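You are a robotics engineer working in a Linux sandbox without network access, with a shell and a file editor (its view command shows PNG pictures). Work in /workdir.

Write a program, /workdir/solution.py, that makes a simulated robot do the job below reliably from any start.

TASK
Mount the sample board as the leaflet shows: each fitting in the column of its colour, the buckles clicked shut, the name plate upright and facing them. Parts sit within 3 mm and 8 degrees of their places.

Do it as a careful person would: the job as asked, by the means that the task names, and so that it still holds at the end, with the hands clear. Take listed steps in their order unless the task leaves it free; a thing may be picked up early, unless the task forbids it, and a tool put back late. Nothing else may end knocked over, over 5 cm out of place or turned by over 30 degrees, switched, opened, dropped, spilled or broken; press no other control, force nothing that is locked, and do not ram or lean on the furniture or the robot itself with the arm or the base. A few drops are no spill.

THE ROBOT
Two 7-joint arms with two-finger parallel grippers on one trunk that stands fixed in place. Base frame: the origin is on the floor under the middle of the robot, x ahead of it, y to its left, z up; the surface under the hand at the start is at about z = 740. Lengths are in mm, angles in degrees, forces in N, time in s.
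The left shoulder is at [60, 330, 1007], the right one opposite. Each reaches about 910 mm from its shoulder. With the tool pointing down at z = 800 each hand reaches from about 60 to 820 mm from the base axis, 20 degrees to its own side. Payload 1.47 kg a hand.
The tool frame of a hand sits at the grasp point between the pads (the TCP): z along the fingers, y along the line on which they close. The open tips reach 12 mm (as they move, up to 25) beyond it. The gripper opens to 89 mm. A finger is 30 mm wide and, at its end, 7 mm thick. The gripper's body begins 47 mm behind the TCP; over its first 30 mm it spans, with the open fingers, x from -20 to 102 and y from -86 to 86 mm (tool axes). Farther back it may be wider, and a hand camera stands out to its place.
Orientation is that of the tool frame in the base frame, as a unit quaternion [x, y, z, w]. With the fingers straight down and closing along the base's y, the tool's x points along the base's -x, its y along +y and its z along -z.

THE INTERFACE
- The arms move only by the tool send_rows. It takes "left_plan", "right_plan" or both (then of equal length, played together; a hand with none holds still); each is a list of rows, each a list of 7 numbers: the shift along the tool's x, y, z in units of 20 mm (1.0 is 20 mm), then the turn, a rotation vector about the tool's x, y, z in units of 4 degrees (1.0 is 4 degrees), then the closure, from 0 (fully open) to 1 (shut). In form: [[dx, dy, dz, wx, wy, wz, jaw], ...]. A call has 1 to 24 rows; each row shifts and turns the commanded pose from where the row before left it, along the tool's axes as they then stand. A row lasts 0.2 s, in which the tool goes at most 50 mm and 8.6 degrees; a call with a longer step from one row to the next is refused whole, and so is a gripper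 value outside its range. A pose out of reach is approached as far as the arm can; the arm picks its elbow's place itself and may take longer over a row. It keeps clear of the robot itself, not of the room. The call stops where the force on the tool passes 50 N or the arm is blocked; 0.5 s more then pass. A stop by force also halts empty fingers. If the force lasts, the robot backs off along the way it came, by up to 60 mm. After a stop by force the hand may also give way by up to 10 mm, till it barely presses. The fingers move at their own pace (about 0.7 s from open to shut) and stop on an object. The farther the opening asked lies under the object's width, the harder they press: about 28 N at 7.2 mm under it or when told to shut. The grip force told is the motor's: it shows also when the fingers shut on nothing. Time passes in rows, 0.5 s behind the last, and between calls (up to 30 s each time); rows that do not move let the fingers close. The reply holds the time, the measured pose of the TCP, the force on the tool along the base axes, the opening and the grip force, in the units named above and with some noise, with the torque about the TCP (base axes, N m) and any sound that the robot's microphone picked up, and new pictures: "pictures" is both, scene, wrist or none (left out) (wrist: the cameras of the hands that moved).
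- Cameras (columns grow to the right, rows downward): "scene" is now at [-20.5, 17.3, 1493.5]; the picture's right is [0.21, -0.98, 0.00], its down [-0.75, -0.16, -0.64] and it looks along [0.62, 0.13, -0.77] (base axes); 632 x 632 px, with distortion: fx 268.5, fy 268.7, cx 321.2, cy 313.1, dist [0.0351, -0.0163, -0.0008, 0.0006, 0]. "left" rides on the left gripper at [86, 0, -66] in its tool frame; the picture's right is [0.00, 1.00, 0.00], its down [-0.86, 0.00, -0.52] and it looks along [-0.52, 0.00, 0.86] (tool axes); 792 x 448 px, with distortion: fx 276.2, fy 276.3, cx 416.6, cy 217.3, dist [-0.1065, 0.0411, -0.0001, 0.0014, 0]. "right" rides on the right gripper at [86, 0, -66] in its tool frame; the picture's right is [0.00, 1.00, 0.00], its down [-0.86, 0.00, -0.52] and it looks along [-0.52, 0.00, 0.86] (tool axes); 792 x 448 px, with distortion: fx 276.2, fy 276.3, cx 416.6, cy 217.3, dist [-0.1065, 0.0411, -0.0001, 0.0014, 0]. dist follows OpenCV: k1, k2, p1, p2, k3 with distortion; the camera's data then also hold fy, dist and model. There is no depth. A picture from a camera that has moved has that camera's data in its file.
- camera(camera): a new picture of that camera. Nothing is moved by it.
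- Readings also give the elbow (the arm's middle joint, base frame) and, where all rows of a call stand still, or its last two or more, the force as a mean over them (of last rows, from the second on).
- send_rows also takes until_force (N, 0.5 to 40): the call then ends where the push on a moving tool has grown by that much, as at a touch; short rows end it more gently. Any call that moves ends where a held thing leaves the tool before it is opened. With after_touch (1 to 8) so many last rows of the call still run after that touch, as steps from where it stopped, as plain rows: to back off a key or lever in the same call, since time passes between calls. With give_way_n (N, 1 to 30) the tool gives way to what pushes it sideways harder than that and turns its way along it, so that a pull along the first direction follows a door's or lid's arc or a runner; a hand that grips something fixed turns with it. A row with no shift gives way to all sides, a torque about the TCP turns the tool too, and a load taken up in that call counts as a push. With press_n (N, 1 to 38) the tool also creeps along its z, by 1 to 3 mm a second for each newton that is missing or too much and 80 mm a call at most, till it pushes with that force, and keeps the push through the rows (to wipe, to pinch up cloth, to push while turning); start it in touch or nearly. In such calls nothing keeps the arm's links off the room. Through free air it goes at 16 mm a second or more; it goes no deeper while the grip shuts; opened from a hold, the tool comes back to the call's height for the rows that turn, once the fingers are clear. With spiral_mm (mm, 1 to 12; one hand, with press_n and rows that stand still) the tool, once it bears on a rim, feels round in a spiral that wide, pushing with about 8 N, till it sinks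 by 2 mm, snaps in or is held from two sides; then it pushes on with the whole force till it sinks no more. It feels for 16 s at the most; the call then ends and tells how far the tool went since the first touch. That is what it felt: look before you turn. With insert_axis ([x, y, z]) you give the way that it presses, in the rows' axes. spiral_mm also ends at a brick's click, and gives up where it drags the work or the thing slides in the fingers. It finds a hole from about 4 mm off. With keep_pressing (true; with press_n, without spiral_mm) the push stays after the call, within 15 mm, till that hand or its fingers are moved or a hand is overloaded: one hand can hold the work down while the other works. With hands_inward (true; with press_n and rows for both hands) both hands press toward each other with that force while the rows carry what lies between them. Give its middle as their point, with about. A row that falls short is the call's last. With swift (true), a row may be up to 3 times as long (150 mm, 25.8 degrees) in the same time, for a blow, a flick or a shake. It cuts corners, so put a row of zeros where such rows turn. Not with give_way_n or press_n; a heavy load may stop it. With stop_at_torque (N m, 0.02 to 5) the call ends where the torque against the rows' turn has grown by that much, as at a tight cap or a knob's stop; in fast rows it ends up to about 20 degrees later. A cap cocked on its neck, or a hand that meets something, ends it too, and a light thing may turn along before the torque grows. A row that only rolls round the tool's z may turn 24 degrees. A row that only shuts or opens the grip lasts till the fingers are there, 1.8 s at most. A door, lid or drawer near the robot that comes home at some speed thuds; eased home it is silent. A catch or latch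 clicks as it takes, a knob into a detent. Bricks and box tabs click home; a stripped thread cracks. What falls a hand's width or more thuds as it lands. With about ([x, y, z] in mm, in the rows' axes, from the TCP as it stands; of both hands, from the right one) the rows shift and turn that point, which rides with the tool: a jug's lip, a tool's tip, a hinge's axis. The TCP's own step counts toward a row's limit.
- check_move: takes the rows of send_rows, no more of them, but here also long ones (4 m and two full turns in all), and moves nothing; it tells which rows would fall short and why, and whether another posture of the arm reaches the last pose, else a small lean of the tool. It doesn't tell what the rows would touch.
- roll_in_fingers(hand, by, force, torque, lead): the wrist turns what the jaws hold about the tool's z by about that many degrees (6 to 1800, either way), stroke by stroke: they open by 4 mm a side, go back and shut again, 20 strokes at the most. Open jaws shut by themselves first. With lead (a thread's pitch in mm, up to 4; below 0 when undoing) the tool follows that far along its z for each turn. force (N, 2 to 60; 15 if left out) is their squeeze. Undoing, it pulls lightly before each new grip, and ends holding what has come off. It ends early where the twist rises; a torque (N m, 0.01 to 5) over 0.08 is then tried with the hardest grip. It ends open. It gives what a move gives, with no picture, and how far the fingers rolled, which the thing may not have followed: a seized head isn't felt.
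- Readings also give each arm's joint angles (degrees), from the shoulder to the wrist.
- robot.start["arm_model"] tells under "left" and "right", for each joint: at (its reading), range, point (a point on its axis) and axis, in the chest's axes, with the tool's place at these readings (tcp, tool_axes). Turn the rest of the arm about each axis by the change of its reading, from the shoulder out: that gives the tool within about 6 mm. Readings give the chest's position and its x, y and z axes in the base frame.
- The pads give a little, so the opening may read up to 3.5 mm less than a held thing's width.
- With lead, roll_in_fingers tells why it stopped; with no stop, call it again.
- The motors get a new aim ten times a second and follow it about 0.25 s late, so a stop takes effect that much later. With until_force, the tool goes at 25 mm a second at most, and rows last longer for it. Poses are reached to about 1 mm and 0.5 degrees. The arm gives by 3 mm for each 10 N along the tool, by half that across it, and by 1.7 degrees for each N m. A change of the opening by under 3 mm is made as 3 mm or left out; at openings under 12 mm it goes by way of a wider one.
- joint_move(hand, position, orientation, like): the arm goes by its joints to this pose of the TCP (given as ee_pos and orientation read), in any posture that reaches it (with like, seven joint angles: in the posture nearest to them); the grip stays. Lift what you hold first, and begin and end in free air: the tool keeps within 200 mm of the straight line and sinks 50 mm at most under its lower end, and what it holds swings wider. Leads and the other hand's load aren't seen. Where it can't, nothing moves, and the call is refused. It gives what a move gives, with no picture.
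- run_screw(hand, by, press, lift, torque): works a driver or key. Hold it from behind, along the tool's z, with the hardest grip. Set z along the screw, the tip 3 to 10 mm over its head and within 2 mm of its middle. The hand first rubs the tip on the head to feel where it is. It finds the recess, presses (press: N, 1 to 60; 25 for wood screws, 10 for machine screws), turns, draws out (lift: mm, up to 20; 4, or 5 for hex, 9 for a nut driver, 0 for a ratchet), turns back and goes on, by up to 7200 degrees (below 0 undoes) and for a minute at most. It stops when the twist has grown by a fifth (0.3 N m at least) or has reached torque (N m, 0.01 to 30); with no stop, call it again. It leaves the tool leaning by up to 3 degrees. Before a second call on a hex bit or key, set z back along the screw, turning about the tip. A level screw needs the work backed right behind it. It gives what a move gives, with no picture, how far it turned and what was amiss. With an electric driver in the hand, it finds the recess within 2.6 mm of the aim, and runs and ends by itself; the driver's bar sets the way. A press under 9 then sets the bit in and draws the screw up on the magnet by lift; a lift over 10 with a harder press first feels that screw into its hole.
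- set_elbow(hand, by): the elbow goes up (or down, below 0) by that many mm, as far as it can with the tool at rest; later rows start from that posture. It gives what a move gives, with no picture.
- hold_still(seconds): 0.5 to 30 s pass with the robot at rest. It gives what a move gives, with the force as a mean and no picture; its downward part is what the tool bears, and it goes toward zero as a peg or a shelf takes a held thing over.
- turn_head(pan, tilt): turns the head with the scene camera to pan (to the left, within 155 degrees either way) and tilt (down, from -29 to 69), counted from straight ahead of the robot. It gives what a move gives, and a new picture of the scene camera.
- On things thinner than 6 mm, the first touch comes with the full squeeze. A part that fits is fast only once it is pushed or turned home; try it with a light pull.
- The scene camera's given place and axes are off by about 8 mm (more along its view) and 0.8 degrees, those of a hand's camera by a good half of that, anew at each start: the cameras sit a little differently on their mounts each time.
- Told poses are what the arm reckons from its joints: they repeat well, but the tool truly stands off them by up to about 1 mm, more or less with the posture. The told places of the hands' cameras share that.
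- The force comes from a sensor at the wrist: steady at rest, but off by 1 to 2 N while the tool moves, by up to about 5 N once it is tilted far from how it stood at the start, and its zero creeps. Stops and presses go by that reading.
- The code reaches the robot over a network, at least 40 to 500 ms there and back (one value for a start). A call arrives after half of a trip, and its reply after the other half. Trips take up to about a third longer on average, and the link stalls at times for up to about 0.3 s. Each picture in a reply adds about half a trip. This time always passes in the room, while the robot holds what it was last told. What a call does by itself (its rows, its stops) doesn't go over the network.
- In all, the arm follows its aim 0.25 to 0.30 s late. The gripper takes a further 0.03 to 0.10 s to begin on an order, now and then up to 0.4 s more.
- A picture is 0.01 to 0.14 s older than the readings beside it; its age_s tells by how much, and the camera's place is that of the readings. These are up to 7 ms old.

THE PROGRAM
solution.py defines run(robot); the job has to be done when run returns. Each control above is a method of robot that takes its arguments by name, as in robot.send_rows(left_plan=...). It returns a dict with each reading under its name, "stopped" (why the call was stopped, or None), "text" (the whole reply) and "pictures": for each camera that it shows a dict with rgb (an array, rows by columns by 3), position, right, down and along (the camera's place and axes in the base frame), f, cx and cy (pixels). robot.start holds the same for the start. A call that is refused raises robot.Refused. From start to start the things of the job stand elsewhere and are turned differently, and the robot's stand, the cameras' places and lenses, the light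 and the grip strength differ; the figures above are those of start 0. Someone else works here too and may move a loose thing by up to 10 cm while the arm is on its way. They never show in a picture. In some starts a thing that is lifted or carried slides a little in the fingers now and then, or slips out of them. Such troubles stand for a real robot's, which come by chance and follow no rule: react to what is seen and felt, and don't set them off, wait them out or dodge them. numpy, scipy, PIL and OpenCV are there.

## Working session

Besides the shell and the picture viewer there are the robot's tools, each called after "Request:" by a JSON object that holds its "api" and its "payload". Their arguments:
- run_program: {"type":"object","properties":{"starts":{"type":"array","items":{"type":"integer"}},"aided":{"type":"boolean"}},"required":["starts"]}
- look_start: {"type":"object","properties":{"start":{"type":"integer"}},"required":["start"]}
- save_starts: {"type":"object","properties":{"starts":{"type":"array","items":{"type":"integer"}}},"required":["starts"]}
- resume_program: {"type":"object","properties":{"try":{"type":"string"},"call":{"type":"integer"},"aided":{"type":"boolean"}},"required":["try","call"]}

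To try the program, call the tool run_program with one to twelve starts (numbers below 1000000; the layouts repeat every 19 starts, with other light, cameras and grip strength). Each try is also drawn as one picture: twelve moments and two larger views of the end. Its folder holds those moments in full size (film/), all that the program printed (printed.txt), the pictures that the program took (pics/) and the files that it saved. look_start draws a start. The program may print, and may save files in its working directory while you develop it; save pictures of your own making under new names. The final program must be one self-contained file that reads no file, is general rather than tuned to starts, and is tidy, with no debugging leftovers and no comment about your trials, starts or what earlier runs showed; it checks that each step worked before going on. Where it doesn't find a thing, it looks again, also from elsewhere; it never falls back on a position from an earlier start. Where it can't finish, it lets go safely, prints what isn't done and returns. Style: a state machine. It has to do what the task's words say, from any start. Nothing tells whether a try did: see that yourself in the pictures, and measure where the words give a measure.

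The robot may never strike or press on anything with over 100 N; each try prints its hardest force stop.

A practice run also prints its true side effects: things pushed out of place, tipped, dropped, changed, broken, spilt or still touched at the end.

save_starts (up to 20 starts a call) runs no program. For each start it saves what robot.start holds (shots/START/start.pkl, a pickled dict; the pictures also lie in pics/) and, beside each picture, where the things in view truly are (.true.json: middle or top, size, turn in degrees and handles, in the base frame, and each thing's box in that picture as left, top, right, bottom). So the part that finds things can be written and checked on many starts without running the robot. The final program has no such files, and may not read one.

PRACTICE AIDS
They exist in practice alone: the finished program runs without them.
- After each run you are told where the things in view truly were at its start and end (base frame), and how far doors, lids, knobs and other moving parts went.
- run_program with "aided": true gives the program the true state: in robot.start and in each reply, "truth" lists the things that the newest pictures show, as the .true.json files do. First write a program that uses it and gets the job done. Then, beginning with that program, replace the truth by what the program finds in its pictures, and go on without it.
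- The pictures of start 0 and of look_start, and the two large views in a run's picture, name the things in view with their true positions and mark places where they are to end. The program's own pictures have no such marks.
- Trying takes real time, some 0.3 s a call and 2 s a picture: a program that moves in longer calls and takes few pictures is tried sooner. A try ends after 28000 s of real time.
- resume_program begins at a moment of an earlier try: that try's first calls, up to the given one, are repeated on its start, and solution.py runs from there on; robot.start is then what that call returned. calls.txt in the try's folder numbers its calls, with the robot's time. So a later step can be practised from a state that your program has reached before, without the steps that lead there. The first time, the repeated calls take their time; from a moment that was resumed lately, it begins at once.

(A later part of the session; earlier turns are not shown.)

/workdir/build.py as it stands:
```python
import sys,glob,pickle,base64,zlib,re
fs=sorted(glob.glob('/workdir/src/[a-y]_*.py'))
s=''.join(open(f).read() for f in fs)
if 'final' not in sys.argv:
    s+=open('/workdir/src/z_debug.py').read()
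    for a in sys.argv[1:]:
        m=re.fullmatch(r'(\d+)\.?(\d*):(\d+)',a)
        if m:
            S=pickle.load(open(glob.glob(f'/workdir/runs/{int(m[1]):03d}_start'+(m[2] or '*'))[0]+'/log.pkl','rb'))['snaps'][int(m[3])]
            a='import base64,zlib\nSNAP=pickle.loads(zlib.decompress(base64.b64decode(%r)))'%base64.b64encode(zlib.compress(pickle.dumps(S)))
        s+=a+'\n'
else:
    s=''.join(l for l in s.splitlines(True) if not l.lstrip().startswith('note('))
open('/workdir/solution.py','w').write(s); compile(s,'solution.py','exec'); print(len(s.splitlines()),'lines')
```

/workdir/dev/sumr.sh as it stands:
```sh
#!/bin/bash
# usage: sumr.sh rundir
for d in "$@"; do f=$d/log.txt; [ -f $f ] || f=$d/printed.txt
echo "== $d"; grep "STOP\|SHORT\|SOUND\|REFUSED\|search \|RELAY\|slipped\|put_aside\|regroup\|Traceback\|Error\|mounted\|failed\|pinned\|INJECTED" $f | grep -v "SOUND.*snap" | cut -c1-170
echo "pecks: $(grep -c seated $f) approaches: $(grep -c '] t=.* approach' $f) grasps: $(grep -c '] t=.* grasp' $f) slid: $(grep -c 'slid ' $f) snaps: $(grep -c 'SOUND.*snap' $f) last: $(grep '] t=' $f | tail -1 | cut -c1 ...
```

```bash
cd /workdir && bash dev/sumr.sh runs/035_start* | grep -v RELAY | cut -c1-150
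```

```text
== runs/035_start380
    STOP 73 joint_move stopped (right hand): the held thing left the tool; the commanded pose is now the measured one
The name plate slipped out of the fingers.
    pinned name plate [571.4  -39.66 764.  ] 0.947 2452.015 [587.6  -36.51 764.93  -0.04   0.28  54.74]
[73-80] t=188 cpu=5.0 search name plate right J=[29, 26, -1, 101, 0, 53, 148]
    pinned name plate [518.     1.91 764.  ] 0.952 2344.668 [520.52  -4.26 755.79   0.1   -1.09   0.48]
[91-99] t=235 cpu=4.9 search name plate right J=[34, 29, 0, 96, 0, 55, 34]
    STOP 130 joint_move stopped (right hand): the held thing left the tool; the commanded pose is now the measured one
The white barrel lock slipped out of the fingers.
    pinned white barrel lock [ 768.14 -177.77  748.  ] 0.982 439.493 [ 754.8  -172.12  747.59    6.72   90.71  -33.12]
[130-140] t=320 cpu=2.1 search white barrel lock right J=[16, 47, -2, 65, 1, 67, 154]
    pinned white barrel lock [ 730.94 -170.04  748.  ] 0.977 406.628 [ 730.7  -154.97  747.41   54.16   86.65  -87.36]
[151-159] t=364 cpu=3.2 search white barrel lock right J=[14, 44, -2, 70, 2, 65, 152]
    pinned white barrel lock [ 733.27 -175.5   748.  ] 0.97 354.392 [ 730.74 -170.21  739.     -0.4    -0.58   -0.17]
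[171-179] t=416 cpu=2.6 search white barrel lock right J=[14, 45, -3, 70, 2, 65, 151]
    STOP 209 joint_move stopped (left hand): the held thing left the tool; the commanded pose is now the measured one
The purple barrel lock slipped out of the fingers.
    pinned purple barrel lock [685.14  49.14 764.  ] 0.881 221.422 [ 687.44   57.72  785.27  -17.99 -176.26    1.39]
[209-216] t=492 cpu=3.3 search purple barrel lock left J=[21, 43, 0, 73, 0, 64, 81]
    pinned purple barrel lock [653.09 373.66 748.  ] 0.949 425.701 [653.04 387.67 747.64  69.07  68.74 -68.01]
[229-237] t=542 cpu=3.4 search purple barrel lock left J=[-5, 34, -1, 88, 1, 58, 53]
    pinned purple barrel lock [650.16 338.45 748.  ] 0.919 383.857 [655.74 340.76 739.19   0.59  -0.88   0.06]
[250-258] t=588 cpu=3.3 search purple barrel lock left J=[-2, 36, 0, 85, 1, 59, 18]
    STOP 323 joint_move stopped (right hand): the held thing left the tool; the commanded pose is now the measured one
The white cord end slipped out of the fingers.
    pinned white cord end [631.93  31.12 764.  ] 0.977 99.594 [634.03  32.13 755.83  -0.6    1.15   1.77]
[323-330] t=723 cpu=3.5 search white cord end right J=[30, 42, 0, 74, 0, 64, 149]
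pecks: 17 approaches: 31 grasps: 31 slid: 3 snaps: 3 last: [674-675] t=1405 cpu=0.0 finish orange b
== runs/035_start381
pecks: 18 approaches: 21 grasps: 21 slid: 4 snaps: 3 last: [503-504] t=953 cpu=0.0 finish orange bu
== runs/035_start382
pecks: 17 approaches: 25 grasps: 25 slid: 4 snaps: 3 last: [564-565] t=1122 cpu=0.0 finish orange b
== runs/035_start383
pecks: 19 approaches: 21 grasps: 21 slid: 3 snaps: 3 last: [504-505] t=820 cpu=0.0 finish orange bu
== runs/035_start384
pecks: 21 approaches: 20 grasps: 20 slid: 3 snaps: 3 last: [489-490] t=799 cpu=0.0 finish orange bu
== runs/035_start385
[465-465] t=765 cpu=0.7 put_aside purple buckle prong right J=[38, 6, 1, 144, -1, 30, -140]
pecks: 18 approaches: 22 grasps: 22 slid: 6 snaps: 3 last: [534-535] t=878 cpu=0.0 finish orange bu
== runs/035_start386
pecks: 17 approaches: 20 grasps: 20 slid: 4 snaps: 3 last: [484-485] t=802 cpu=0.0 finish orange bu
== runs/035_start387
    STOP 137 send_rows stopped in row 1 (left hand): the held thing left the tool; the commanded pose is now the measured one
    STOP 138 send_rows stopped in row 1 (left hand): the held thing left the tool; the commanded pose is now the measured one
The purple barrel lock slipped out of the fingers.
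[138-146] t=297 cpu=0.7 search purple barrel lock left J=[16, 32, -1, 91, 1, 57, 75]
pecks: 21 approaches: 23 grasps: 23 slid: 3 snaps: 3 last: [547-548] t=1011 cpu=0.0 finish orange b
== runs/035_start388
pecks: 20 approaches: 19 grasps: 19 slid: 3 snaps: 3 last: [486-487] t=785 cpu=0.0 finish orange bu
== runs/035_start389
pecks: 20 approaches: 20 grasps: 20 slid: 3 snaps: 3 last: [494-495] t=861 cpu=0.0 finish orange bu
```

```bash
cd /workdir && grep -n -B16 -A22 "put_aside" runs/035_start385/log.txt | cut -c1-170; grep "slid " runs/035_start38[126]/log.txt | cut -c1-150; grep RELAY runs/035_start382/log.txt | cut -c1-160
```

```text
288-    confirm white buckle housing [True] [0.31 0.58] 0.0
289-[435-437] t=718 cpu=0.3 verify white buckle prong left J=[52, 39, 2, 86, -2, 55, -35]
290-    track purple buckle prong [-0.52  1.02  0.    0.    0.   -0.4 ] 0.946 0.971
291-[437-442] t=732 cpu=0.3 approach purple buckle prong right J=[-5, -14, 1, 154, 0, 40, 144]
292-    plan mounts cost 2.696 gripyaw 0 pitch 0 open 54.0 facing 0.0 [ 413.32 -340.6   740.      0.      0.     31.56]
293-    grasped 40.0 40.0 [-0.1   0.17 -0.    0.    0.   -0.1 ] [ 0.03  0.36  0.19 -0.11 -0.03 -0.1 ] [ 0.3  0.5 -0.4]
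294-[442-445] t=737 cpu=0.0 grasp purple buckle prong right J=[-5, 0, 1, 157, 0, 22, 145]
295-    board [ 0.24  1.02  0.14 -0.02 -0.05  0.15] 1.0
296-[445-450] t=748 cpu=0.1 carry purple buckle prong right J=[38, 4, 1, 144, -1, 32, -140]
297-    down [ 0.16 -0.21  4.46 -0.21 -0.1  -0.17] [ 0.2  0.5 -0.1]
298-    slid 0 26.237 [-26.24  -0.17   5.24  -0.21  -0.1   -0.17] [-0.7  0.1 -0.3]
299-    down [-0.23 -0.31  4.56 -0.21 -0.1  -0.17] [-0.3  0.1 -0.2]
300-    slid 1.5 26.131 [-26.13  -0.37   4.84  -0.21  -0.1   -0.17] [-0.8  0.4 -0.5]
301-    down [-0.05  0.39  4.66 -0.21 -0.1  -0.17] [-0.1  0.5 -0.2]
302-    slid -1.5 25.944 [-25.95  -0.27   5.64  -0.21  -0.1   -0.17] [-0.6  0.3 -0.6]
303-[450-465] t=765 cpu=0.1 slide_in purple buckle prong right J=[38, 6, 1, 144, -1, 30, -140]
304:[465-465] t=765 cpu=0.7 put_aside purple buckle prong right J=[38, 6, 1, 144, -1, 30, -140]
305-[465-469] t=771 cpu=0.0 carry purple buckle prong right J=[54, 30, 1, 111, -1, 39, -125]
306-[469-472] t=775 cpu=0.0 set_down purple buckle prong right J=[54, 27, 1, 110, -1, 42, -125]
307-    track purple buckle prong [-0.52  0.39  0.    0.    0.    0.57] 0.957 0.966
308-[472-476] t=779 cpu=0.2 approach purple buckle prong right J=[55, 22, -1, 108, 0, 49, -125]
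309-    plan mounts cost 0.494 gripyaw 0 pitch 0 open 54.0 facing 0.0 [400.21 115.5  740.     0.     0.     0.57]
310-    grasped 40.0 40.0 [ 0.   -0.19  0.   -0.    0.   -0.11] [ 0.31 -0.04  0.09 -0.23  0.23 -0.11] [ 0.4  0.3 -0.4]
311-[476-479] t=784 cpu=0.0 grasp purple buckle prong right J=[54, 31, 1, 110, 0, 39, -126]
312-    board [ 0.37  0.94  0.31 -0.01 -0.06  0.16] 1.0
313-[479-484] t=792 cpu=0.1 carry purple buckle prong right J=[41, 4, -2, 144, 0, 32, -141]
314-    down [-0.66  0.14  0.03  0.01 -0.28  0.17] [ 0.   0.2 -0.3]
315-    slid 0 2.054 [-2.05  0.08  0.09  0.01 -0.28  0.06] [-0.2  0.6 -0.1]
316-[484-490] t=801 cpu=0.0 slide_in purple buckle prong right J=[39, 6, -2, 139, 0, 35, -143]
317-    SOUND 496 snap
318-    squeezed 70.7 28.1 snap
319-[490-498] t=817 cpu=0.0 click purple buckle prong right J=[38, 12, -4, 133, 1, 35, -57]
320-    board [ 0.69  0.06  0.35  0.1  -0.16  0.05] 0.971
321-    track purple buckle housing [-0.12  1.45  0.    0.    0.    0.01] 0.941 0.988
322-    confirm purple buckle housing [True] [0.72 0.33] 0.0
323-[498-500] t=819 cpu=0.3 verify purple buckle prong right J=[38, 9, -3, 132, 1, 39, -57]
324-    track orange buckle prong [-0.46 -0.63  0.    0.    0.   -0.52] 0.94 0.989
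325-[500-504] t=825 cpu=0.2 approach orange buckle prong right J=[-10, 12, -1, 124, 0, 45, -167]
326-    plan mounts cost 0.44 gripyaw 0 pitch 0 open 47.0 facing 0.0 [ 553.57 -438.49  740.      0.      0.    -25.19]
runs/035_start381/log.txt:    slid 0 8.269 [-8.27 -0.44 -0.25  0.08 -0.12  0.07] [-0.2 -0.3  0.3]
runs/035_start381/log.txt:    slid 1.5 2.562 [-2.56 -0.44  0.25  0.08 -0.12  0.18] [-0.1 -0.2 -0.3]
runs/035_start381/log.txt:    slid 0 2.337 [-2.34  0.15  0.07  0.04  0.21  0.05] [ 0.1  0.  -0.4]
runs/035_start381/log.txt:    slid 0 2.364 [-2.36  0.15  0.92  0.19  0.09  0.14] [0.2 0.2 0. ]
runs/035_start382/log.txt:    slid 0 27.193 [-27.19   0.17   0.11   0.05  -0.23  -0.08] [-0.3 -0.7  0. ]
runs/035_start382/log.txt:    slid 1.5 3.085 [-3.08 -0.13  0.31  0.05 -0.23 -0.08] [-0.6 -0.6  0. ]
runs/035_start382/log.txt:    slid 0 1.984 [-1.98  0.52  0.94 -0.07 -0.07 -0.  ] [-0.3 -0.1 -0.6]
runs/035_start382/log.txt:    slid 0 2.456 [-2.46  0.24  1.01 -0.05  0.04 -0.06] [-0.2  0.  -0.4]
runs/035_start386/log.txt:    slid 0 2.474 [-2.47 -0.27  0.62 -0.12  0.12 -0.05] [0.4 0.1 0. ]
runs/035_start386/log.txt:    slid 0 2.014 [-2.02  0.42  0.47  0.23 -0.01  0.05] [ 0.8 -0.2  0.2]
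runs/035_start386/log.txt:    slid 0 28.391 [-28.39   0.11  -0.09  -0.17   0.13  -0.06] [ 0.5 -0.2  0.1]
runs/035_start386/log.txt:    slid 1.5 2.781 [-2.78 -0.09  0.61 -0.17  0.13 -0.06] [ 0.4 -0.3  0.4]
    plan RELAY [ 520. -170.  740.] cost 9.922 gripyaw 90 pitch 0 open 22.0 facing 1.0 [ 568.53 -398.81  740.      0.      0.     94.93]
    plan RELAY [ 580. -110.  740.] cost 8.936 gripyaw 0 pitch 0 open 28.0 facing 0.653 [ 595.4  -156.13  740.      0.      0.    -13.31]
    plan RELAY [565. 115. 756.] cost 9.488 gripyaw 0 pitch 0 open 27.7 facing 0.0 [529.93 597.83 740.     0.     0.     0.  ]
    plan RELAY [ 550. -140.  740.] cost 11.745 gripyaw 0 pitch 0 open 27.7 facing 0.0 [ 625.91 -257.97  740.      0.      0.      0.  ]
    plan RELAY [ 565. -125.  740.] cost 9.073 gripyaw 0 pitch 0 open 27.7 facing 0.0 [ 496.09 -280.34  740.      0.      0.      0.  ]
    plan RELAY [565. 115. 756.] cost 41.863 gripyaw 270 pitch 20 open 41.33 facing 0.0 [ 819.97  428.51  740.     -0.     -0.   -108.12]
```

```bash
cd /workdir && python build.py final && grep -n "note(\|pickle\|open(\|debug\|TODO\|start [0-9]\|trial\b" solution.py | head; grep -n "#" solution.py | grep -v "# --" | cut -c1-150; grep -n "print(" solution.py; head -c 600 runs/035_start380/calls.txt; md5sum solution.py
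```

```text
2446 lines
677:    def misses(trial):
678:        view.pose = start @ from_twist(trial)
785:        results.append(max(trials, key=lambda trial: trial[0], default=(0.0, None)))
1586:            if score > 0.7 and score > max(trial[0] for trial in trials) - 0.06:
244:COLUMNS = {'white': (38.0, -95.0), 'purple': (32.0, 0.0), 'orange': (25.0, 95.0)}  # strap, y
247:          'buckle housing': housing_shape, 'buckle prong': plug_shape}  # in the leaflet's order
302:                + [(HOLDERS, 'white')])  # from the bottom up, with the colours they pass for
1096:LOOKS_LOWER = {'barrel lock': 1.0, 'cord end': 0.2, 'name plate': 0.3}  # for their rounded edges
1097:BARELY_KNOWN = 0.2  # of the way that a part faces
1185:        self.misses = 0  # close looks that didn't find it; in harsh light a poorer match has to do
1624:STOUT_X = {'buckle prong': -13.0, 'strap ring': -3.0}  # where a part is widest
1945:BUCKLE_LENGTH, BUCKLE_MIDDLE = 71.0, 8.5  # closed, and in the plug's frame
1969:                print(f'The step {state.__name__} failed: {error}')
1973:        print('Not mounted: ' + ', '.join(missing) if missing else 'The board is mounted.')
2055:        print('The board was not found.')
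2270:        print(f'The {self.part.name} slipped out of the fingers.')
1 2.4 s joint_move
2 4.9 s joint_move
3 6.1 s joint_move
4 8.8 s joint_move
5 12.2 s joint_move
6 14.7 s send_rows
7 18.7 s send_rows
8 19.8 s send_rows
9 22.2 s send_rows
10 23.6 s send_rows
11 25.0 s joint_move
12 26.7 s send_rows
13 27.8 s send_rows
14 30.9 s joint_move
15 32.0 s send_rows
16 35.1 s joint_move
17 36.2 s send_rows
18 39.2 s joint_move
19 40.4 s send_rows
20 43.4 s joint_move
21 44.5 s send_rows
22 53.0 s joint_move
23 56.3 s joint_move
24 58.8 s send_rows
25 62.7 s send_rows
26 63.8 s send_rows
27 66.3 s send_rows
28 67.6 s send_rows
29 69.6 s joint_move
30 71.3 s send_rows
c6552c48b52ff14b056409fb844fdd39  solution.py
```

Request:
{"api": "run_program", "payload": {"starts": [390,391,392,393,394,395,396,397,398,399,400,401]}}

```text
start 390: the program ran to its end; ended at 776 s after 485 calls; force stops 0; side effects: none; picture: runs/036_start390/film.png
truly, at the start (base frame, mm): orange buckle housing middle [580.0, 312.0, 746.0], turned -134.0 degrees; orange strap slider middle [566.0, 239.0, 744.0], turned -53.0 degrees; orange strap ring middle [719.0, 512.0, 744.0], turned 49.0 degrees; orange barrel lock middle [349.0, 56.0, 755.0], turned -125.0 degrees; orange cord end middle [721.0, -25.0, 749.0], turned -102.0 degrees; purple buckle housing middle [524.0, -226.0, 746.0], turned -113.0 degrees; purple strap slider middle [691.0, 369.0, 744.0], turned 37.0 degrees; purple strap ring middle [704.0, 268.0, 744.0], turned -48.0 degrees; purple barrel lock middle [622.0, -254.0, 755.0], turned -86.0 degrees; purple cord end middle [349.0, -65.0, 749.0], turned -8.0 degrees; white buckle housing middle [419.0, 338.0, 746.0], turned -99.0 degrees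; white strap slider middle [380.0, -314.0, 744.0], turned -91.0 degrees; white strap ring middle [587.0, 418.0, 744.0], turned -3.0 degrees; white barrel lock middle [499.0, -436.0, 755.0], turned 143.0 degrees; white cord end middle [728.0, 213.0, 749.0], turned 100.0 degrees; name plate middle [816.0, -277.0, 756.0], turned 22.0 degrees
truly, at the end (base frame, mm): orange buckle housing middle [492.0, 115.0, 762.0], turned -90.0 degrees; orange strap slider middle [544.0, 115.0, 760.0], turned -90.0 degrees; orange strap ring middle [584.0, 115.0, 760.0], turned -90.0 degrees; orange barrel lock middle [630.0, 138.0, 771.0], turned -91.0 degrees; orange cord end middle [630.0, 93.0, 765.0], turned -73.0 degrees; purple buckle housing middle [493.0, 21.0, 762.0], turned -90.0 degrees; purple strap slider middle [544.0, 20.0, 760.0], turned -90.0 degrees; purple strap ring middle [586.0, 20.0, 760.0], turned -90.0 degrees; purple barrel lock middle [630.0, 42.0, 771.0], turned 90.0 degrees; purple cord end middle [630.0, -2.0, 765.0], turned 23.0 degrees; white buckle housing middle [494.0, -75.0, 762.0], turned -90.0 degrees; white strap slider middle [544.0, -74.0, 760.0], turned 90.0 degrees; white strap ring middle [587.0, -75.0, 760.0], turned -90.0 degrees; white barrel lock middle [630.0, -52.0, 771.0], turned -91.0 degrees; white cord end middle [631.0, -97.0, 765.0], turned 86.0 degrees; name plate middle [658.0, 21.0, 773.0], turned -90.0 degrees
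The board is mounted.

start 391: the program ran to its end; ended at 1017 s after 584 calls; force stops 0; side effects: none; picture: runs/036_start391/film.png
truly, at the start (base frame, mm): orange buckle housing middle [590.0, 456.0, 746.0], turned -127.0 degrees; orange strap slider middle [532.0, 350.0, 744.0], turned -3.0 degrees; orange strap ring middle [515.0, 432.0, 744.0], turned 73.0 degrees; orange barrel lock middle [356.0, -232.0, 755.0], turned 159.0 degrees; orange cord end middle [304.0, 55.0, 749.0], turned 160.0 degrees; purple buckle housing middle [484.0, -83.0, 746.0], turned -63.0 degrees; purple strap slider middle [310.0, 153.0, 744.0], turned -154.0 degrees; purple strap ring middle [352.0, 549.0, 744.0], turned 58.0 degrees; purple barrel lock middle [638.0, -130.0, 755.0], turned -162.0 degrees; purple cord end middle [472.0, -192.0, 749.0], turned 70.0 degrees; white buckle housing middle [389.0, 432.0, 746.0], turned -92.0 degrees; white strap slider middle [394.0, -282.0, 744.0], turned 168.0 degrees; white strap ring middle [612.0, 338.0, 744.0], turned 88.0 degrees; white barrel lock middle [335.0, -294.0, 755.0], turned 89.0 degrees; white cord end middle [316.0, 482.0, 749.0], turned 33.0 degrees; name plate middle [619.0, -217.0, 756.0], turned 103.0 degrees
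truly, at the end (base frame, mm): orange buckle housing middle [442.0, 215.0, 762.0], turned -90.0 degrees; orange strap slider middle [494.0, 215.0, 760.0], turned -90.0 degrees; orange strap ring middle [534.0, 215.0, 760.0], turned -89.0 degrees; orange barrel lock middle [579.0, 237.0, 771.0], turned 91.0 degrees; orange cord end middle [580.0, 193.0, 765.0], turned -169.0 degrees; purple buckle housing middle [443.0, 120.0, 762.0], turned -90.0 degrees; purple strap slider middle [495.0, 121.0, 760.0], turned -90.0 degrees; purple strap ring middle [536.0, 120.0, 760.0], turned -90.0 degrees; purple barrel lock middle [580.0, 143.0, 771.0], turned -90.0 degrees; purple cord end middle [580.0, 98.0, 765.0], turned 101.0 degrees; white buckle housing middle [443.0, 25.0, 762.0], turned -90.0 degrees; white strap slider middle [494.0, 26.0, 760.0], turned -90.0 degrees; white strap ring middle [537.0, 25.0, 760.0], turned -90.0 degrees; white barrel lock middle [580.0, 48.0, 771.0], turned -88.0 degrees; white cord end middle [580.0, 3.0, 765.0], turned -26.0 degrees; name plate middle [608.0, 121.0, 773.0], turned -90.0 degrees
The board is mounted.

start 392: the program ran to its end; ended at 823 s after 508 calls; force stops 0; side effects: none; picture: runs/036_start392/film.png
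truly, at the start (base frame, mm): orange buckle housing middle [522.0, 378.0, 746.0], turned -85.0 degrees; orange strap slider middle [511.0, 547.0, 744.0], turned -168.0 degrees; orange strap ring middle [506.0, 440.0, 744.0], turned 31.0 degrees; orange barrel lock middle [618.0, -80.0, 755.0], turned -25.0 degrees; orange cord end middle [350.0, -150.0, 749.0], turned -96.0 degrees; purple buckle housing middle [460.0, -137.0, 746.0], turned -110.0 degrees; purple strap slider middle [338.0, 551.0, 744.0], turned 173.0 degrees; purple strap ring middle [479.0, 281.0, 744.0], turned -60.0 degrees; purple barrel lock middle [487.0, -277.0, 755.0], turned -24.0 degrees; purple cord end middle [613.0, -285.0, 749.0], turned 65.0 degrees; white buckle housing middle [301.0, 398.0, 746.0], turned -104.0 degrees; white strap slider middle [532.0, -420.0, 744.0], turned -126.0 degrees; white strap ring middle [632.0, 468.0, 744.0], turned -139.0 degrees; white barrel lock middle [295.0, -238.0, 755.0], turned -56.0 degrees; white cord end middle [408.0, 333.0, 749.0], turned 132.0 degrees; name plate middle [586.0, -180.0, 756.0], turned -70.0 degrees
truly, at the end (base frame, mm): orange buckle housing middle [393.0, 166.0, 762.0], turned -90.0 degrees; orange strap slider middle [444.0, 165.0, 760.0], turned 90.0 degrees; orange strap ring middle [485.0, 165.0, 760.0], turned -91.0 degrees; orange barrel lock middle [529.0, 187.0, 771.0], turned 91.0 degrees; orange cord end middle [530.0, 143.0, 765.0], turned -66.0 degrees; purple buckle housing middle [393.0, 70.0, 762.0], turned -90.0 degrees; purple strap slider middle [444.0, 70.0, 760.0], turned 90.0 degrees; purple strap ring middle [486.0, 70.0, 760.0], turned -90.0 degrees; purple barrel lock middle [530.0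, 93.0, 771.0], turned 89.0 degrees; purple cord end middle [530.0, 48.0, 765.0], turned 96.0 degrees; white buckle housing middle [393.0, -25.0, 762.0], turned -90.0 degrees; white strap slider middle [445.0, -24.0, 760.0], turned -90.0 degrees; white strap ring middle [486.0, -25.0, 760.0], turned -90.0 degrees; white barrel lock middle [530.0, -2.0, 771.0], turned 89.0 degrees; white cord end middle [530.0, -47.0, 765.0], turned 86.0 degrees; name plate middle [558.0, 71.0, 773.0], turned -90.0 degrees
The board is mounted.

start 393: the program ran to its end; ended at 1003 s after 515 calls; force stops 0; side effects: none; picture: runs/036_start393/film.png
truly, at the start (base frame, mm): orange buckle housing middle [613.0, 249.0, 746.0], turned -116.0 degrees; orange strap slider middle [577.0, 335.0, 744.0], turned 52.0 degrees; orange strap ring middle [629.0, 322.0, 744.0], turned -110.0 degrees; orange barrel lock middle [636.0, -379.0, 755.0], turned 175.0 degrees; orange cord end middle [726.0, -356.0, 749.0], turned -129.0 degrees; purple buckle housing middle [712.0, -282.0, 746.0], turned -104.0 degrees; purple strap slider middle [787.0, 168.0, 744.0], turned 138.0 degrees; purple strap ring middle [749.0, 350.0, 744.0], turned -21.0 degrees; purple barrel lock middle [677.0, -433.0, 755.0], turned 126.0 degrees; purple cord end middle [576.0, -494.0, 749.0], turned -115.0 degrees; white buckle housing middle [465.0, 245.0, 746.0], turned -119.0 degrees; white strap slider middle [476.0, -545.0, 744.0], turned -74.0 degrees; white strap ring middle [687.0, 145.0, 744.0], turned 100.0 degrees; white barrel lock middle [638.0, -278.0, 755.0], turned -9.0 degrees; white cord end middle [550.0, 235.0, 749.0], turned 1.0 degrees; name plate middle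 [723.0, -593.0, 756.0], turned -93.0 degrees
truly, at the end (base frame, mm): orange buckle housing middle [543.0, 15.0, 762.0], turned -90.0 degrees; orange strap slider middle [594.0, 15.0, 760.0], turned -90.0 degrees; orange strap ring middle [635.0, 15.0, 760.0], turned -90.0 degrees; orange barrel lock middle [680.0, 37.0, 771.0], turned 91.0 degrees; orange cord end middle [680.0, -6.0, 765.0], turned -128.0 degrees; purple buckle housing middle [543.0, -79.0, 762.0], turned -90.0 degrees; purple strap slider middle [594.0, -79.0, 760.0], turned 90.0 degrees; purple strap ring middle [636.0, -80.0, 760.0], turned -90.0 degrees; purple barrel lock middle [680.0, -57.0, 771.0], turned -91.0 degrees; purple cord end middle [680.0, -102.0, 765.0], turned -71.0 degrees; white buckle housing middle [543.0, -175.0, 762.0], turned -90.0 degrees; white strap slider middle [594.0, -174.0, 760.0], turned 90.0 degrees; white strap ring middle [637.0, -175.0, 760.0], turned -90.0 degrees; white barrel lock middle [680.0, -152.0, 771.0], turned 89.0 degrees; white cord end middle [680.0, -196.0, 765.0], turned 61.0 degrees; name plate middle [708.0, -79.0, 773.0], turned -90.0 degrees
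The board is mounted.

start 394: the program ran to its end; ended at 977 s after 484 calls; force stops 0; side effects: none; picture: runs/036_start394/film.png
truly, at the start (base frame, mm): orange buckle housing middle [457.0, 487.0, 746.0], turned -110.0 degrees; orange strap slider middle [564.0, 288.0, 744.0], turned -90.0 degrees; orange strap ring middle [644.0, 357.0, 744.0], turned 148.0 degrees; orange barrel lock middle [392.0, -352.0, 755.0], turned -103.0 degrees; orange cord end middle [350.0, -107.0, 749.0], turned 26.0 degrees; purple buckle housing middle [427.0, -138.0, 746.0], turned -101.0 degrees; purple strap slider middle [313.0, 150.0, 744.0], turned -173.0 degrees; purple strap ring middle [431.0, 424.0, 744.0], turned -44.0 degrees; purple barrel lock middle [522.0, -372.0, 755.0], turned -122.0 degrees; purple cord end middle [296.0, -117.0, 749.0], turned -12.0 degrees; white buckle housing middle [342.0, 433.0, 746.0], turned -104.0 degrees; white strap slider middle [470.0, -414.0, 744.0], turned -7.0 degrees; white strap ring middle [629.0, 260.0, 744.0], turned 1.0 degrees; white barrel lock middle [432.0, -233.0, 755.0], turned -161.0 degrees; white cord end middle [323.0, 284.0, 749.0], turned 95.0 degrees; name plate middle [657.0, -68.0, 756.0], turned -85.0 degrees
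truly, at the end (base frame, mm): orange buckle housing middle [442.0, 166.0, 762.0], turned -90.0 degrees; orange strap slider middle [495.0, 165.0, 760.0], turned 90.0 degrees; orange strap ring middle [534.0, 165.0, 760.0], turned -89.0 degrees; orange barrel lock middle [580.0, 187.0, 771.0], turned 91.0 degrees; orange cord end middle [580.0, 143.0, 765.0], turned 71.0 degrees; purple buckle housing middle [443.0, 71.0, 762.0], turned -90.0 degrees; purple strap slider middle [494.0, 71.0, 760.0], turned 91.0 degrees; purple strap ring middle [536.0, 71.0, 760.0], turned -90.0 degrees; purple barrel lock middle [580.0, 93.0, 771.0], turned -89.0 degrees; purple cord end middle [581.0, 48.0, 765.0], turned 19.0 degrees; white buckle housing middle [444.0, -24.0, 762.0], turned -90.0 degrees; white strap slider middle [494.0, -24.0, 760.0], turned 90.0 degrees; white strap ring middle [536.0, -25.0, 760.0], turned -90.0 degrees; white barrel lock middle [580.0, -3.0, 771.0], turned -92.0 degrees; white cord end middle [580.0, -47.0, 765.0], turned 80.0 degrees; name plate middle [608.0, 70.0, 773.0], turned -90.0 degrees
The board is mounted.

start 395: the program ran to its end; ended at 940 s after 550 calls; force stops 0; side effects: none; picture: runs/036_start395/film.png
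truly, at the start (base frame, mm): orange buckle housing middle [531.0, 335.0, 746.0], turned -114.0 degrees; orange strap slider middle [622.0, 298.0, 744.0], turned -85.0 degrees; orange strap ring middle [605.0, 168.0, 744.0], turned 47.0 degrees; orange barrel lock middle [439.0, -315.0, 755.0], turned -165.0 degrees; orange cord end middle [423.0, -225.0, 749.0], turned -85.0 degrees; purple buckle housing middle [724.0, -226.0, 746.0], turned -90.0 degrees; purple strap slider middle [671.0, 223.0, 744.0], turned 118.0 degrees; purple strap ring middle [680.0, 292.0, 744.0], turned 127.0 degrees; purple barrel lock middle [493.0, -495.0, 755.0], turned 170.0 degrees; purple cord end middle [616.0, -254.0, 749.0], turned -163.0 degrees; white buckle housing middle [452.0, 250.0, 746.0], turned -93.0 degrees; white strap slider middle [507.0, -314.0, 744.0], turned -54.0 degrees; white strap ring middle [814.0, 416.0, 744.0], turned -160.0 degrees; white barrel lock middle [636.0, -497.0, 755.0], turned -113.0 degrees; white cord end middle [769.0, 130.0, 749.0], turned -127.0 degrees; name plate middle [832.0, -318.0, 756.0], turned -174.0 degrees
truly, at the end (base frame, mm): orange buckle housing middle [543.0, 65.0, 762.0], turned -90.0 degrees; orange strap slider middle [594.0, 65.0, 760.0], turned -90.0 degrees; orange strap ring middle [634.0, 65.0, 760.0], turned -90.0 degrees; orange barrel lock middle [679.0, 87.0, 771.0], turned 91.0 degrees; orange cord end middle [680.0, 43.0, 765.0], turned -69.0 degrees; purple buckle housing middle [543.0, -29.0, 762.0], turned -89.0 degrees; purple strap slider middle [595.0, -30.0, 760.0], turned 90.0 degrees; purple strap ring middle [636.0, -30.0, 760.0], turned -90.0 degrees; purple barrel lock middle [680.0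, -8.0, 771.0], turned -91.0 degrees; purple cord end middle [680.0, -52.0, 765.0], turned -147.0 degrees; white buckle housing middle [543.0, -125.0, 762.0], turned -90.0 degrees; white strap slider middle [594.0, -125.0, 760.0], turned 90.0 degrees; white strap ring middle [637.0, -124.0, 760.0], turned -90.0 degrees; white barrel lock middle [681.0, -103.0, 771.0], turned 91.0 degrees; white cord end middle [680.0, -146.0, 765.0], turned -67.0 degrees; name plate middle [708.0, -29.0, 773.0], turned -90.0 degrees
The board is mounted.

start 396: the program ran to its end; ended at 804 s after 487 calls; force stops 0; side effects: none; picture: runs/036_start396/film.png
truly, at the start (base frame, mm): orange buckle housing middle [422.0, 330.0, 746.0], turned -72.0 degrees; orange strap slider middle [424.0, 391.0, 744.0], turned -63.0 degrees; orange strap ring middle [268.0, 219.0, 744.0], turned 115.0 degrees; orange barrel lock middle [543.0, -261.0, 755.0], turned 47.0 degrees; orange cord end middle [454.0, -288.0, 749.0], turned 64.0 degrees; purple buckle housing middle [491.0, -195.0, 746.0], turned -79.0 degrees; purple strap slider middle [472.0, 240.0, 744.0], turned -144.0 degrees; purple strap ring middle [581.0, 235.0, 744.0], turned -53.0 degrees; purple barrel lock middle [272.0, -114.0, 755.0], turned 146.0 degrees; purple cord end middle [578.0, -170.0, 749.0], turned -103.0 degrees; white buckle housing middle [338.0, 370.0, 746.0], turned -111.0 degrees; white strap slider middle [375.0, -362.0, 744.0], turned -33.0 degrees; white strap ring middle [532.0, 335.0, 744.0], turned -64.0 degrees; white barrel lock middle [506.0, -420.0, 755.0], turned 13.0 degrees; white cord end middle [427.0, 498.0, 749.0], turned 54.0 degrees; name plate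 middle [332.0, -472.0, 756.0], turned -1.0 degrees
truly, at the end (base frame, mm): orange buckle housing middle [393.0, 116.0, 762.0], turned -90.0 degrees; orange strap slider middle [444.0, 115.0, 760.0], turned -90.0 degrees; orange strap ring middle [485.0, 115.0, 760.0], turned -90.0 degrees; orange barrel lock middle [530.0, 138.0, 771.0], turned 90.0 degrees; orange cord end middle [530.0, 94.0, 765.0], turned 94.0 degrees; purple buckle housing middle [393.0, 21.0, 762.0], turned -90.0 degrees; purple strap slider middle [445.0, 20.0, 760.0], turned 91.0 degrees; purple strap ring middle [486.0, 20.0, 760.0], turned -90.0 degrees; purple barrel lock middle [530.0, 43.0, 771.0], turned -90.0 degrees; purple cord end middle [531.0, -2.0, 765.0], turned -88.0 degrees; white buckle housing middle [393.0, -75.0, 762.0], turned -90.0 degrees; white strap slider middle [444.0, -75.0, 760.0], turned 91.0 degrees; white strap ring middle [486.0, -75.0, 760.0], turned -90.0 degrees; white barrel lock middle [530.0, -53.0, 771.0], turned 89.0 degrees; white cord end middle [531.0, -97.0, 765.0], turned -6.0 degrees; name plate middle [558.0, 21.0, 773.0], turned -90.0 degrees
The board is mounted.

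start 397: the program ran to its end; ended at 1150 s after 659 calls; force stops 0; side effects: none; picture: runs/036_start397/film.png
truly, at the start (base frame, mm): orange buckle housing middle [574.0, 341.0, 746.0], turned -91.0 degrees; orange strap slider middle [573.0, 396.0, 744.0], turned 94.0 degrees; orange strap ring middle [578.0, 277.0, 744.0], turned -18.0 degrees; orange barrel lock middle [424.0, -365.0, 755.0], turned 31.0 degrees; orange cord end middle [543.0, -415.0, 749.0], turned -18.0 degrees; purple buckle housing middle [622.0, -182.0, 746.0], turned -82.0 degrees; purple strap slider middle [373.0, 431.0, 744.0], turned 18.0 degrees; purple strap ring middle [767.0, 444.0, 744.0], turned 117.0 degrees; purple barrel lock middle [467.0, -291.0, 755.0], turned 33.0 degrees; purple cord end middle [401.0, -112.0, 749.0], turned 52.0 degrees; white buckle housing middle [443.0, 386.0, 746.0], turned -83.0 degrees; white strap slider middle [522.0, -298.0, 744.0], turned 79.0 degrees; white strap ring middle [556.0, 535.0, 744.0], turned 177.0 degrees; white barrel lock middle [572.0, -221.0, 755.0], turned 11.0 degrees; white cord end middle [449.0, 484.0, 749.0], turned 101.0 degrees; name plate middle [358.0, -211.0, 756.0], turned 99.0 degrees
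truly, at the end (base frame, mm): orange buckle housing middle [493.0, 165.0, 762.0], turned -90.0 degrees; orange strap slider middle [544.0, 165.0, 760.0], turned 90.0 degrees; orange strap ring middle [584.0, 165.0, 760.0], turned -90.0 degrees; orange barrel lock middle [630.0, 187.0, 771.0], turned -91.0 degrees; orange cord end middle [630.0, 143.0, 765.0], turned 32.0 degrees; purple buckle housing middle [493.0, 70.0, 762.0], turned -90.0 degrees; purple strap slider middle [544.0, 71.0, 760.0], turned -90.0 degrees; purple strap ring middle [586.0, 70.0, 760.0], turned -90.0 degrees; purple barrel lock middle [630.0, 93.0, 771.0], turned 92.0 degrees; purple cord end middle [630.0, 48.0, 765.0], turned 68.0 degrees; white buckle housing middle [493.0, -25.0, 762.0], turned -90.0 degrees; white strap slider middle [544.0, -24.0, 760.0], turned 90.0 degrees; white strap ring middle [587.0, -25.0, 760.0], turned -90.0 degrees; white barrel lock middle [630.0, -3.0, 771.0], turned 92.0 degrees; white cord end middle [630.0, -47.0, 765.0], turned 82.0 degrees; name plate middle [658.0, 70.0, 773.0], turned -90.0 degrees
The orange barrel lock slipped out of the fingers.
The purple strap slider slipped out of the fingers.
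The board is mounted.

start 398: the program ran to its end; ended at 921 s after 517 calls; force stops 0; side effects: none; picture: runs/036_start398/film.png
truly, at the start (base frame, mm): orange buckle housing middle [429.0, 459.0, 746.0], turned -89.0 degrees; orange strap slider middle [636.0, 298.0, 744.0], turned -15.0 degrees; orange strap ring middle [560.0, 432.0, 744.0], turned -117.0 degrees; orange barrel lock middle [460.0, -361.0, 755.0], turned 78.0 degrees; orange cord end middle [409.0, -321.0, 749.0], turned -49.0 degrees; purple buckle housing middle [597.0, -136.0, 746.0], turned -94.0 degrees; purple strap slider middle [367.0, 471.0, 744.0], turned -64.0 degrees; purple strap ring middle [643.0, 411.0, 744.0], turned -73.0 degrees; purple barrel lock middle [786.0, -214.0, 755.0], turned -1.0 degrees; purple cord end middle [692.0, -164.0, 749.0], turned 162.0 degrees; white buckle housing middle [502.0, 342.0, 746.0], turned -86.0 degrees; white strap slider middle [446.0, -159.0, 744.0], turned -20.0 degrees; white strap ring middle [418.0, 322.0, 744.0], turned 65.0 degrees; white barrel lock middle [719.0, 37.0, 755.0], turned 116.0 degrees; white cord end middle [586.0, 263.0, 749.0], turned 22.0 degrees; name plate middle [663.0, -226.0, 756.0], turned 20.0 degrees
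truly, at the end (base frame, mm): orange buckle housing middle [492.0, 165.0, 762.0], turned -90.0 degrees; orange strap slider middle [544.0, 165.0, 760.0], turned -89.0 degrees; orange strap ring middle [585.0, 165.0, 760.0], turned -90.0 degrees; orange barrel lock middle [630.0, 187.0, 771.0], turned -89.0 degrees; orange cord end middle [630.0, 143.0, 765.0], turned -5.0 degrees; purple buckle housing middle [493.0, 70.0, 762.0], turned -90.0 degrees; purple strap slider middle [544.0, 70.0, 760.0], turned 91.0 degrees; purple strap ring middle [586.0, 70.0, 760.0], turned -90.0 degrees; purple barrel lock middle [630.0, 93.0, 771.0], turned -90.0 degrees; purple cord end middle [630.0, 49.0, 765.0], turned 178.0 degrees; white buckle housing middle [494.0, -25.0, 762.0], turned -90.0 degrees; white strap slider middle [544.0, -25.0, 760.0], turned -90.0 degrees; white strap ring middle [587.0, -25.0, 760.0], turned -89.0 degrees; white barrel lock middle [630.0, -3.0, 771.0], turned -88.0 degrees; white cord end middle [630.0, -47.0, 765.0], turned -8.0 degrees; name plate middle [658.0, 71.0, 773.0], turned -90.0 degrees
The board is mounted.

start 399: the program ran to its end; ended at 888 s after 539 calls; force stops 0; side effects: none; picture: runs/036_start399/film.png
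truly, at the start (base frame, mm): orange buckle housing middle [477.0, 431.0, 746.0], turned -107.0 degrees; orange strap slider middle [426.0, 332.0, 744.0], turned 161.0 degrees; orange strap ring middle [668.0, 524.0, 744.0], turned -119.0 degrees; orange barrel lock middle [507.0, -223.0, 755.0], turned -119.0 degrees; orange cord end middle [534.0, -317.0, 749.0], turned -10.0 degrees; purple buckle housing middle [579.0, -135.0, 746.0], turned -106.0 degrees; purple strap slider middle [737.0, 325.0, 744.0], turned 31.0 degrees; purple strap ring middle [595.0, 542.0, 744.0], turned 32.0 degrees; purple barrel lock middle [416.0, 3.0, 755.0], turned -158.0 degrees; purple cord end middle [553.0, -282.0, 749.0], turned 176.0 degrees; white buckle housing middle [528.0, 351.0, 746.0], turned -81.0 degrees; white strap slider middle [597.0, -217.0, 744.0], turned -152.0 degrees; white strap ring middle [463.0, 551.0, 744.0], turned -149.0 degrees; white barrel lock middle [762.0, -338.0, 755.0], turned 156.0 degrees; white cord end middle [596.0, 271.0, 749.0], turned -1.0 degrees; name plate middle [736.0, -223.0, 756.0], turned 167.0 degrees
truly, at the end (base frame, mm): orange buckle housing middle [543.0, 166.0, 762.0], turned -90.0 degrees; orange strap slider middle [594.0, 165.0, 760.0], turned 90.0 degrees; orange strap ring middle [635.0, 165.0, 760.0], turned -90.0 degrees; orange barrel lock middle [680.0, 187.0, 771.0], turned -91.0 degrees; orange cord end middle [680.0, 142.0, 765.0], turned 13.0 degrees; purple buckle housing middle [542.0, 69.0, 762.0], turned -90.0 degrees; purple strap slider middle [595.0, 69.0, 760.0], turned -90.0 degrees; purple strap ring middle [636.0, 70.0, 760.0], turned -90.0 degrees; purple barrel lock middle [680.0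, 92.0, 771.0], turned 93.0 degrees; purple cord end middle [680.0, 48.0, 765.0], turned -169.0 degrees; white buckle housing middle [543.0, -25.0, 762.0], turned -90.0 degrees; white strap slider middle [594.0, -25.0, 760.0], turned -90.0 degrees; white strap ring middle [636.0, -26.0, 760.0], turned -90.0 degrees; white barrel lock middle [680.0, -2.0, 771.0], turned -90.0 degrees; white cord end middle [680.0, -47.0, 765.0], turned -17.0 degrees; name plate middle [708.0, 71.0, 773.0], turned -90.0 degrees
The board is mounted.

start 400: the program ran to its end; ended at 923 s after 528 calls; force stops 0; side effects: none; picture: runs/036_start400/film.png
truly, at the start (base frame, mm): orange buckle housing middle [470.0, 297.0, 746.0], turned -79.0 degrees; orange strap slider middle [528.0, 115.0, 744.0], turned 17.0 degrees; orange strap ring middle [387.0, 211.0, 744.0], turned -139.0 degrees; orange barrel lock middle [678.0, -280.0, 755.0], turned -39.0 degrees; orange cord end middle [549.0, -542.0, 749.0], turned 11.0 degrees; purple buckle housing middle [576.0, -305.0, 746.0], turned -100.0 degrees; purple strap slider middle [371.0, 9.0, 744.0], turned 109.0 degrees; purple strap ring middle [702.0, 194.0, 744.0], turned 74.0 degrees; purple barrel lock middle [369.0, -344.0, 755.0], turned 106.0 degrees; purple cord end middle [548.0, -374.0, 749.0], turned 137.0 degrees; white buckle housing middle [512.0, 179.0, 746.0], turned -100.0 degrees; white strap slider middle [646.0, -360.0, 744.0], turned -74.0 degrees; white strap ring middle [643.0, 325.0, 744.0], turned -131.0 degrees; white barrel lock middle [655.0, -431.0, 755.0], turned 96.0 degrees; white cord end middle [639.0, 177.0, 749.0], turned -74.0 degrees; name plate middle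 [690.0, -488.0, 756.0], turned -84.0 degrees
truly, at the end (base frame, mm): orange buckle housing middle [493.0, 15.0, 762.0], turned -90.0 degrees; orange strap slider middle [545.0, 15.0, 760.0], turned 90.0 degrees; orange strap ring middle [584.0, 15.0, 760.0], turned -90.0 degrees; orange barrel lock middle [630.0, 38.0, 771.0], turned 91.0 degrees; orange cord end middle [630.0, -6.0, 765.0], turned 56.0 degrees; purple buckle housing middle [494.0, -79.0, 762.0], turned -90.0 degrees; purple strap slider middle [544.0, -79.0, 760.0], turned 91.0 degrees; purple strap ring middle [585.0, -80.0, 760.0], turned -90.0 degrees; purple barrel lock middle [630.0, -58.0, 771.0], turned -91.0 degrees; purple cord end middle [631.0, -102.0, 765.0], turned 167.0 degrees; white buckle housing middle [493.0, -175.0, 762.0], turned -90.0 degrees; white strap slider middle [544.0, -174.0, 760.0], turned 90.0 degrees; white strap ring middle [587.0, -175.0, 760.0], turned -90.0 degrees; white barrel lock middle [630.0, -152.0, 771.0], turned -90.0 degrees; white cord end middle [630.0, -196.0, 765.0], turned 2.0 degrees; name plate middle [658.0, -80.0, 773.0], turned -90.0 degrees
The board is mounted.

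start 401: the program ran to its end; ended at 943 s after 563 calls; force stops 0; side effects: none; picture: runs/036_start401/film.png
truly, at the start (base frame, mm): orange buckle housing middle [595.0, 478.0, 746.0], turned -80.0 degrees; orange strap slider middle [618.0, 343.0, 744.0], turned -48.0 degrees; orange strap ring middle [560.0, 280.0, 744.0], turned -134.0 degrees; orange barrel lock middle [595.0, -157.0, 755.0], turned -104.0 degrees; orange cord end middle [496.0, -281.0, 749.0], turned 104.0 degrees; purple buckle housing middle [729.0, -136.0, 746.0], turned -117.0 degrees; purple strap slider middle [753.0, 313.0, 744.0], turned 94.0 degrees; purple strap ring middle [459.0, 483.0, 744.0], turned -109.0 degrees; purple barrel lock middle [421.0, -86.0, 755.0], turned -138.0 degrees; purple cord end middle [626.0, -258.0, 749.0], turned -16.0 degrees; white buckle housing middle [436.0, 411.0, 746.0], turned -96.0 degrees; white strap slider middle [572.0, -211.0, 744.0], turned 78.0 degrees; white strap ring middle [821.0, 428.0, 744.0], turned 162.0 degrees; white barrel lock middle [752.0, -291.0, 755.0], turned -9.0 degrees; white cord end middle [530.0, 598.0, 749.0], turned 11.0 degrees; name plate middle [568.0, -399.0, 756.0], turned 5.0 degrees
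truly, at the end (base frame, mm): orange buckle housing middle [543.0, 164.0, 762.0], turned -90.0 degrees; orange strap slider middle [595.0, 165.0, 760.0], turned -90.0 degrees; orange strap ring middle [634.0, 165.0, 760.0], turned -90.0 degrees; orange barrel lock middle [680.0, 187.0, 771.0], turned -91.0 degrees; orange cord end middle [680.0, 143.0, 765.0], turned 135.0 degrees; purple buckle housing middle [543.0, 70.0, 762.0], turned -90.0 degrees; purple strap slider middle [595.0, 70.0, 760.0], turned -90.0 degrees; purple strap ring middle [635.0, 70.0, 760.0], turned -89.0 degrees; purple barrel lock middle [681.0, 92.0, 771.0], turned 94.0 degrees; purple cord end middle [680.0, 48.0, 765.0], turned 0.0 degrees; white buckle housing middle [543.0, -25.0, 762.0], turned -90.0 degrees; white strap slider middle [594.0, -25.0, 760.0], turned 90.0 degrees; white strap ring middle [636.0, -25.0, 760.0], turned -90.0 degrees; white barrel lock middle [680.0, -3.0, 771.0], turned 88.0 degrees; white cord end middle [680.0, -47.0, 765.0], turned 55.0 degrees; name plate middle [708.0, 70.0, 773.0], turned -90.0 degrees
The board is mounted.
```

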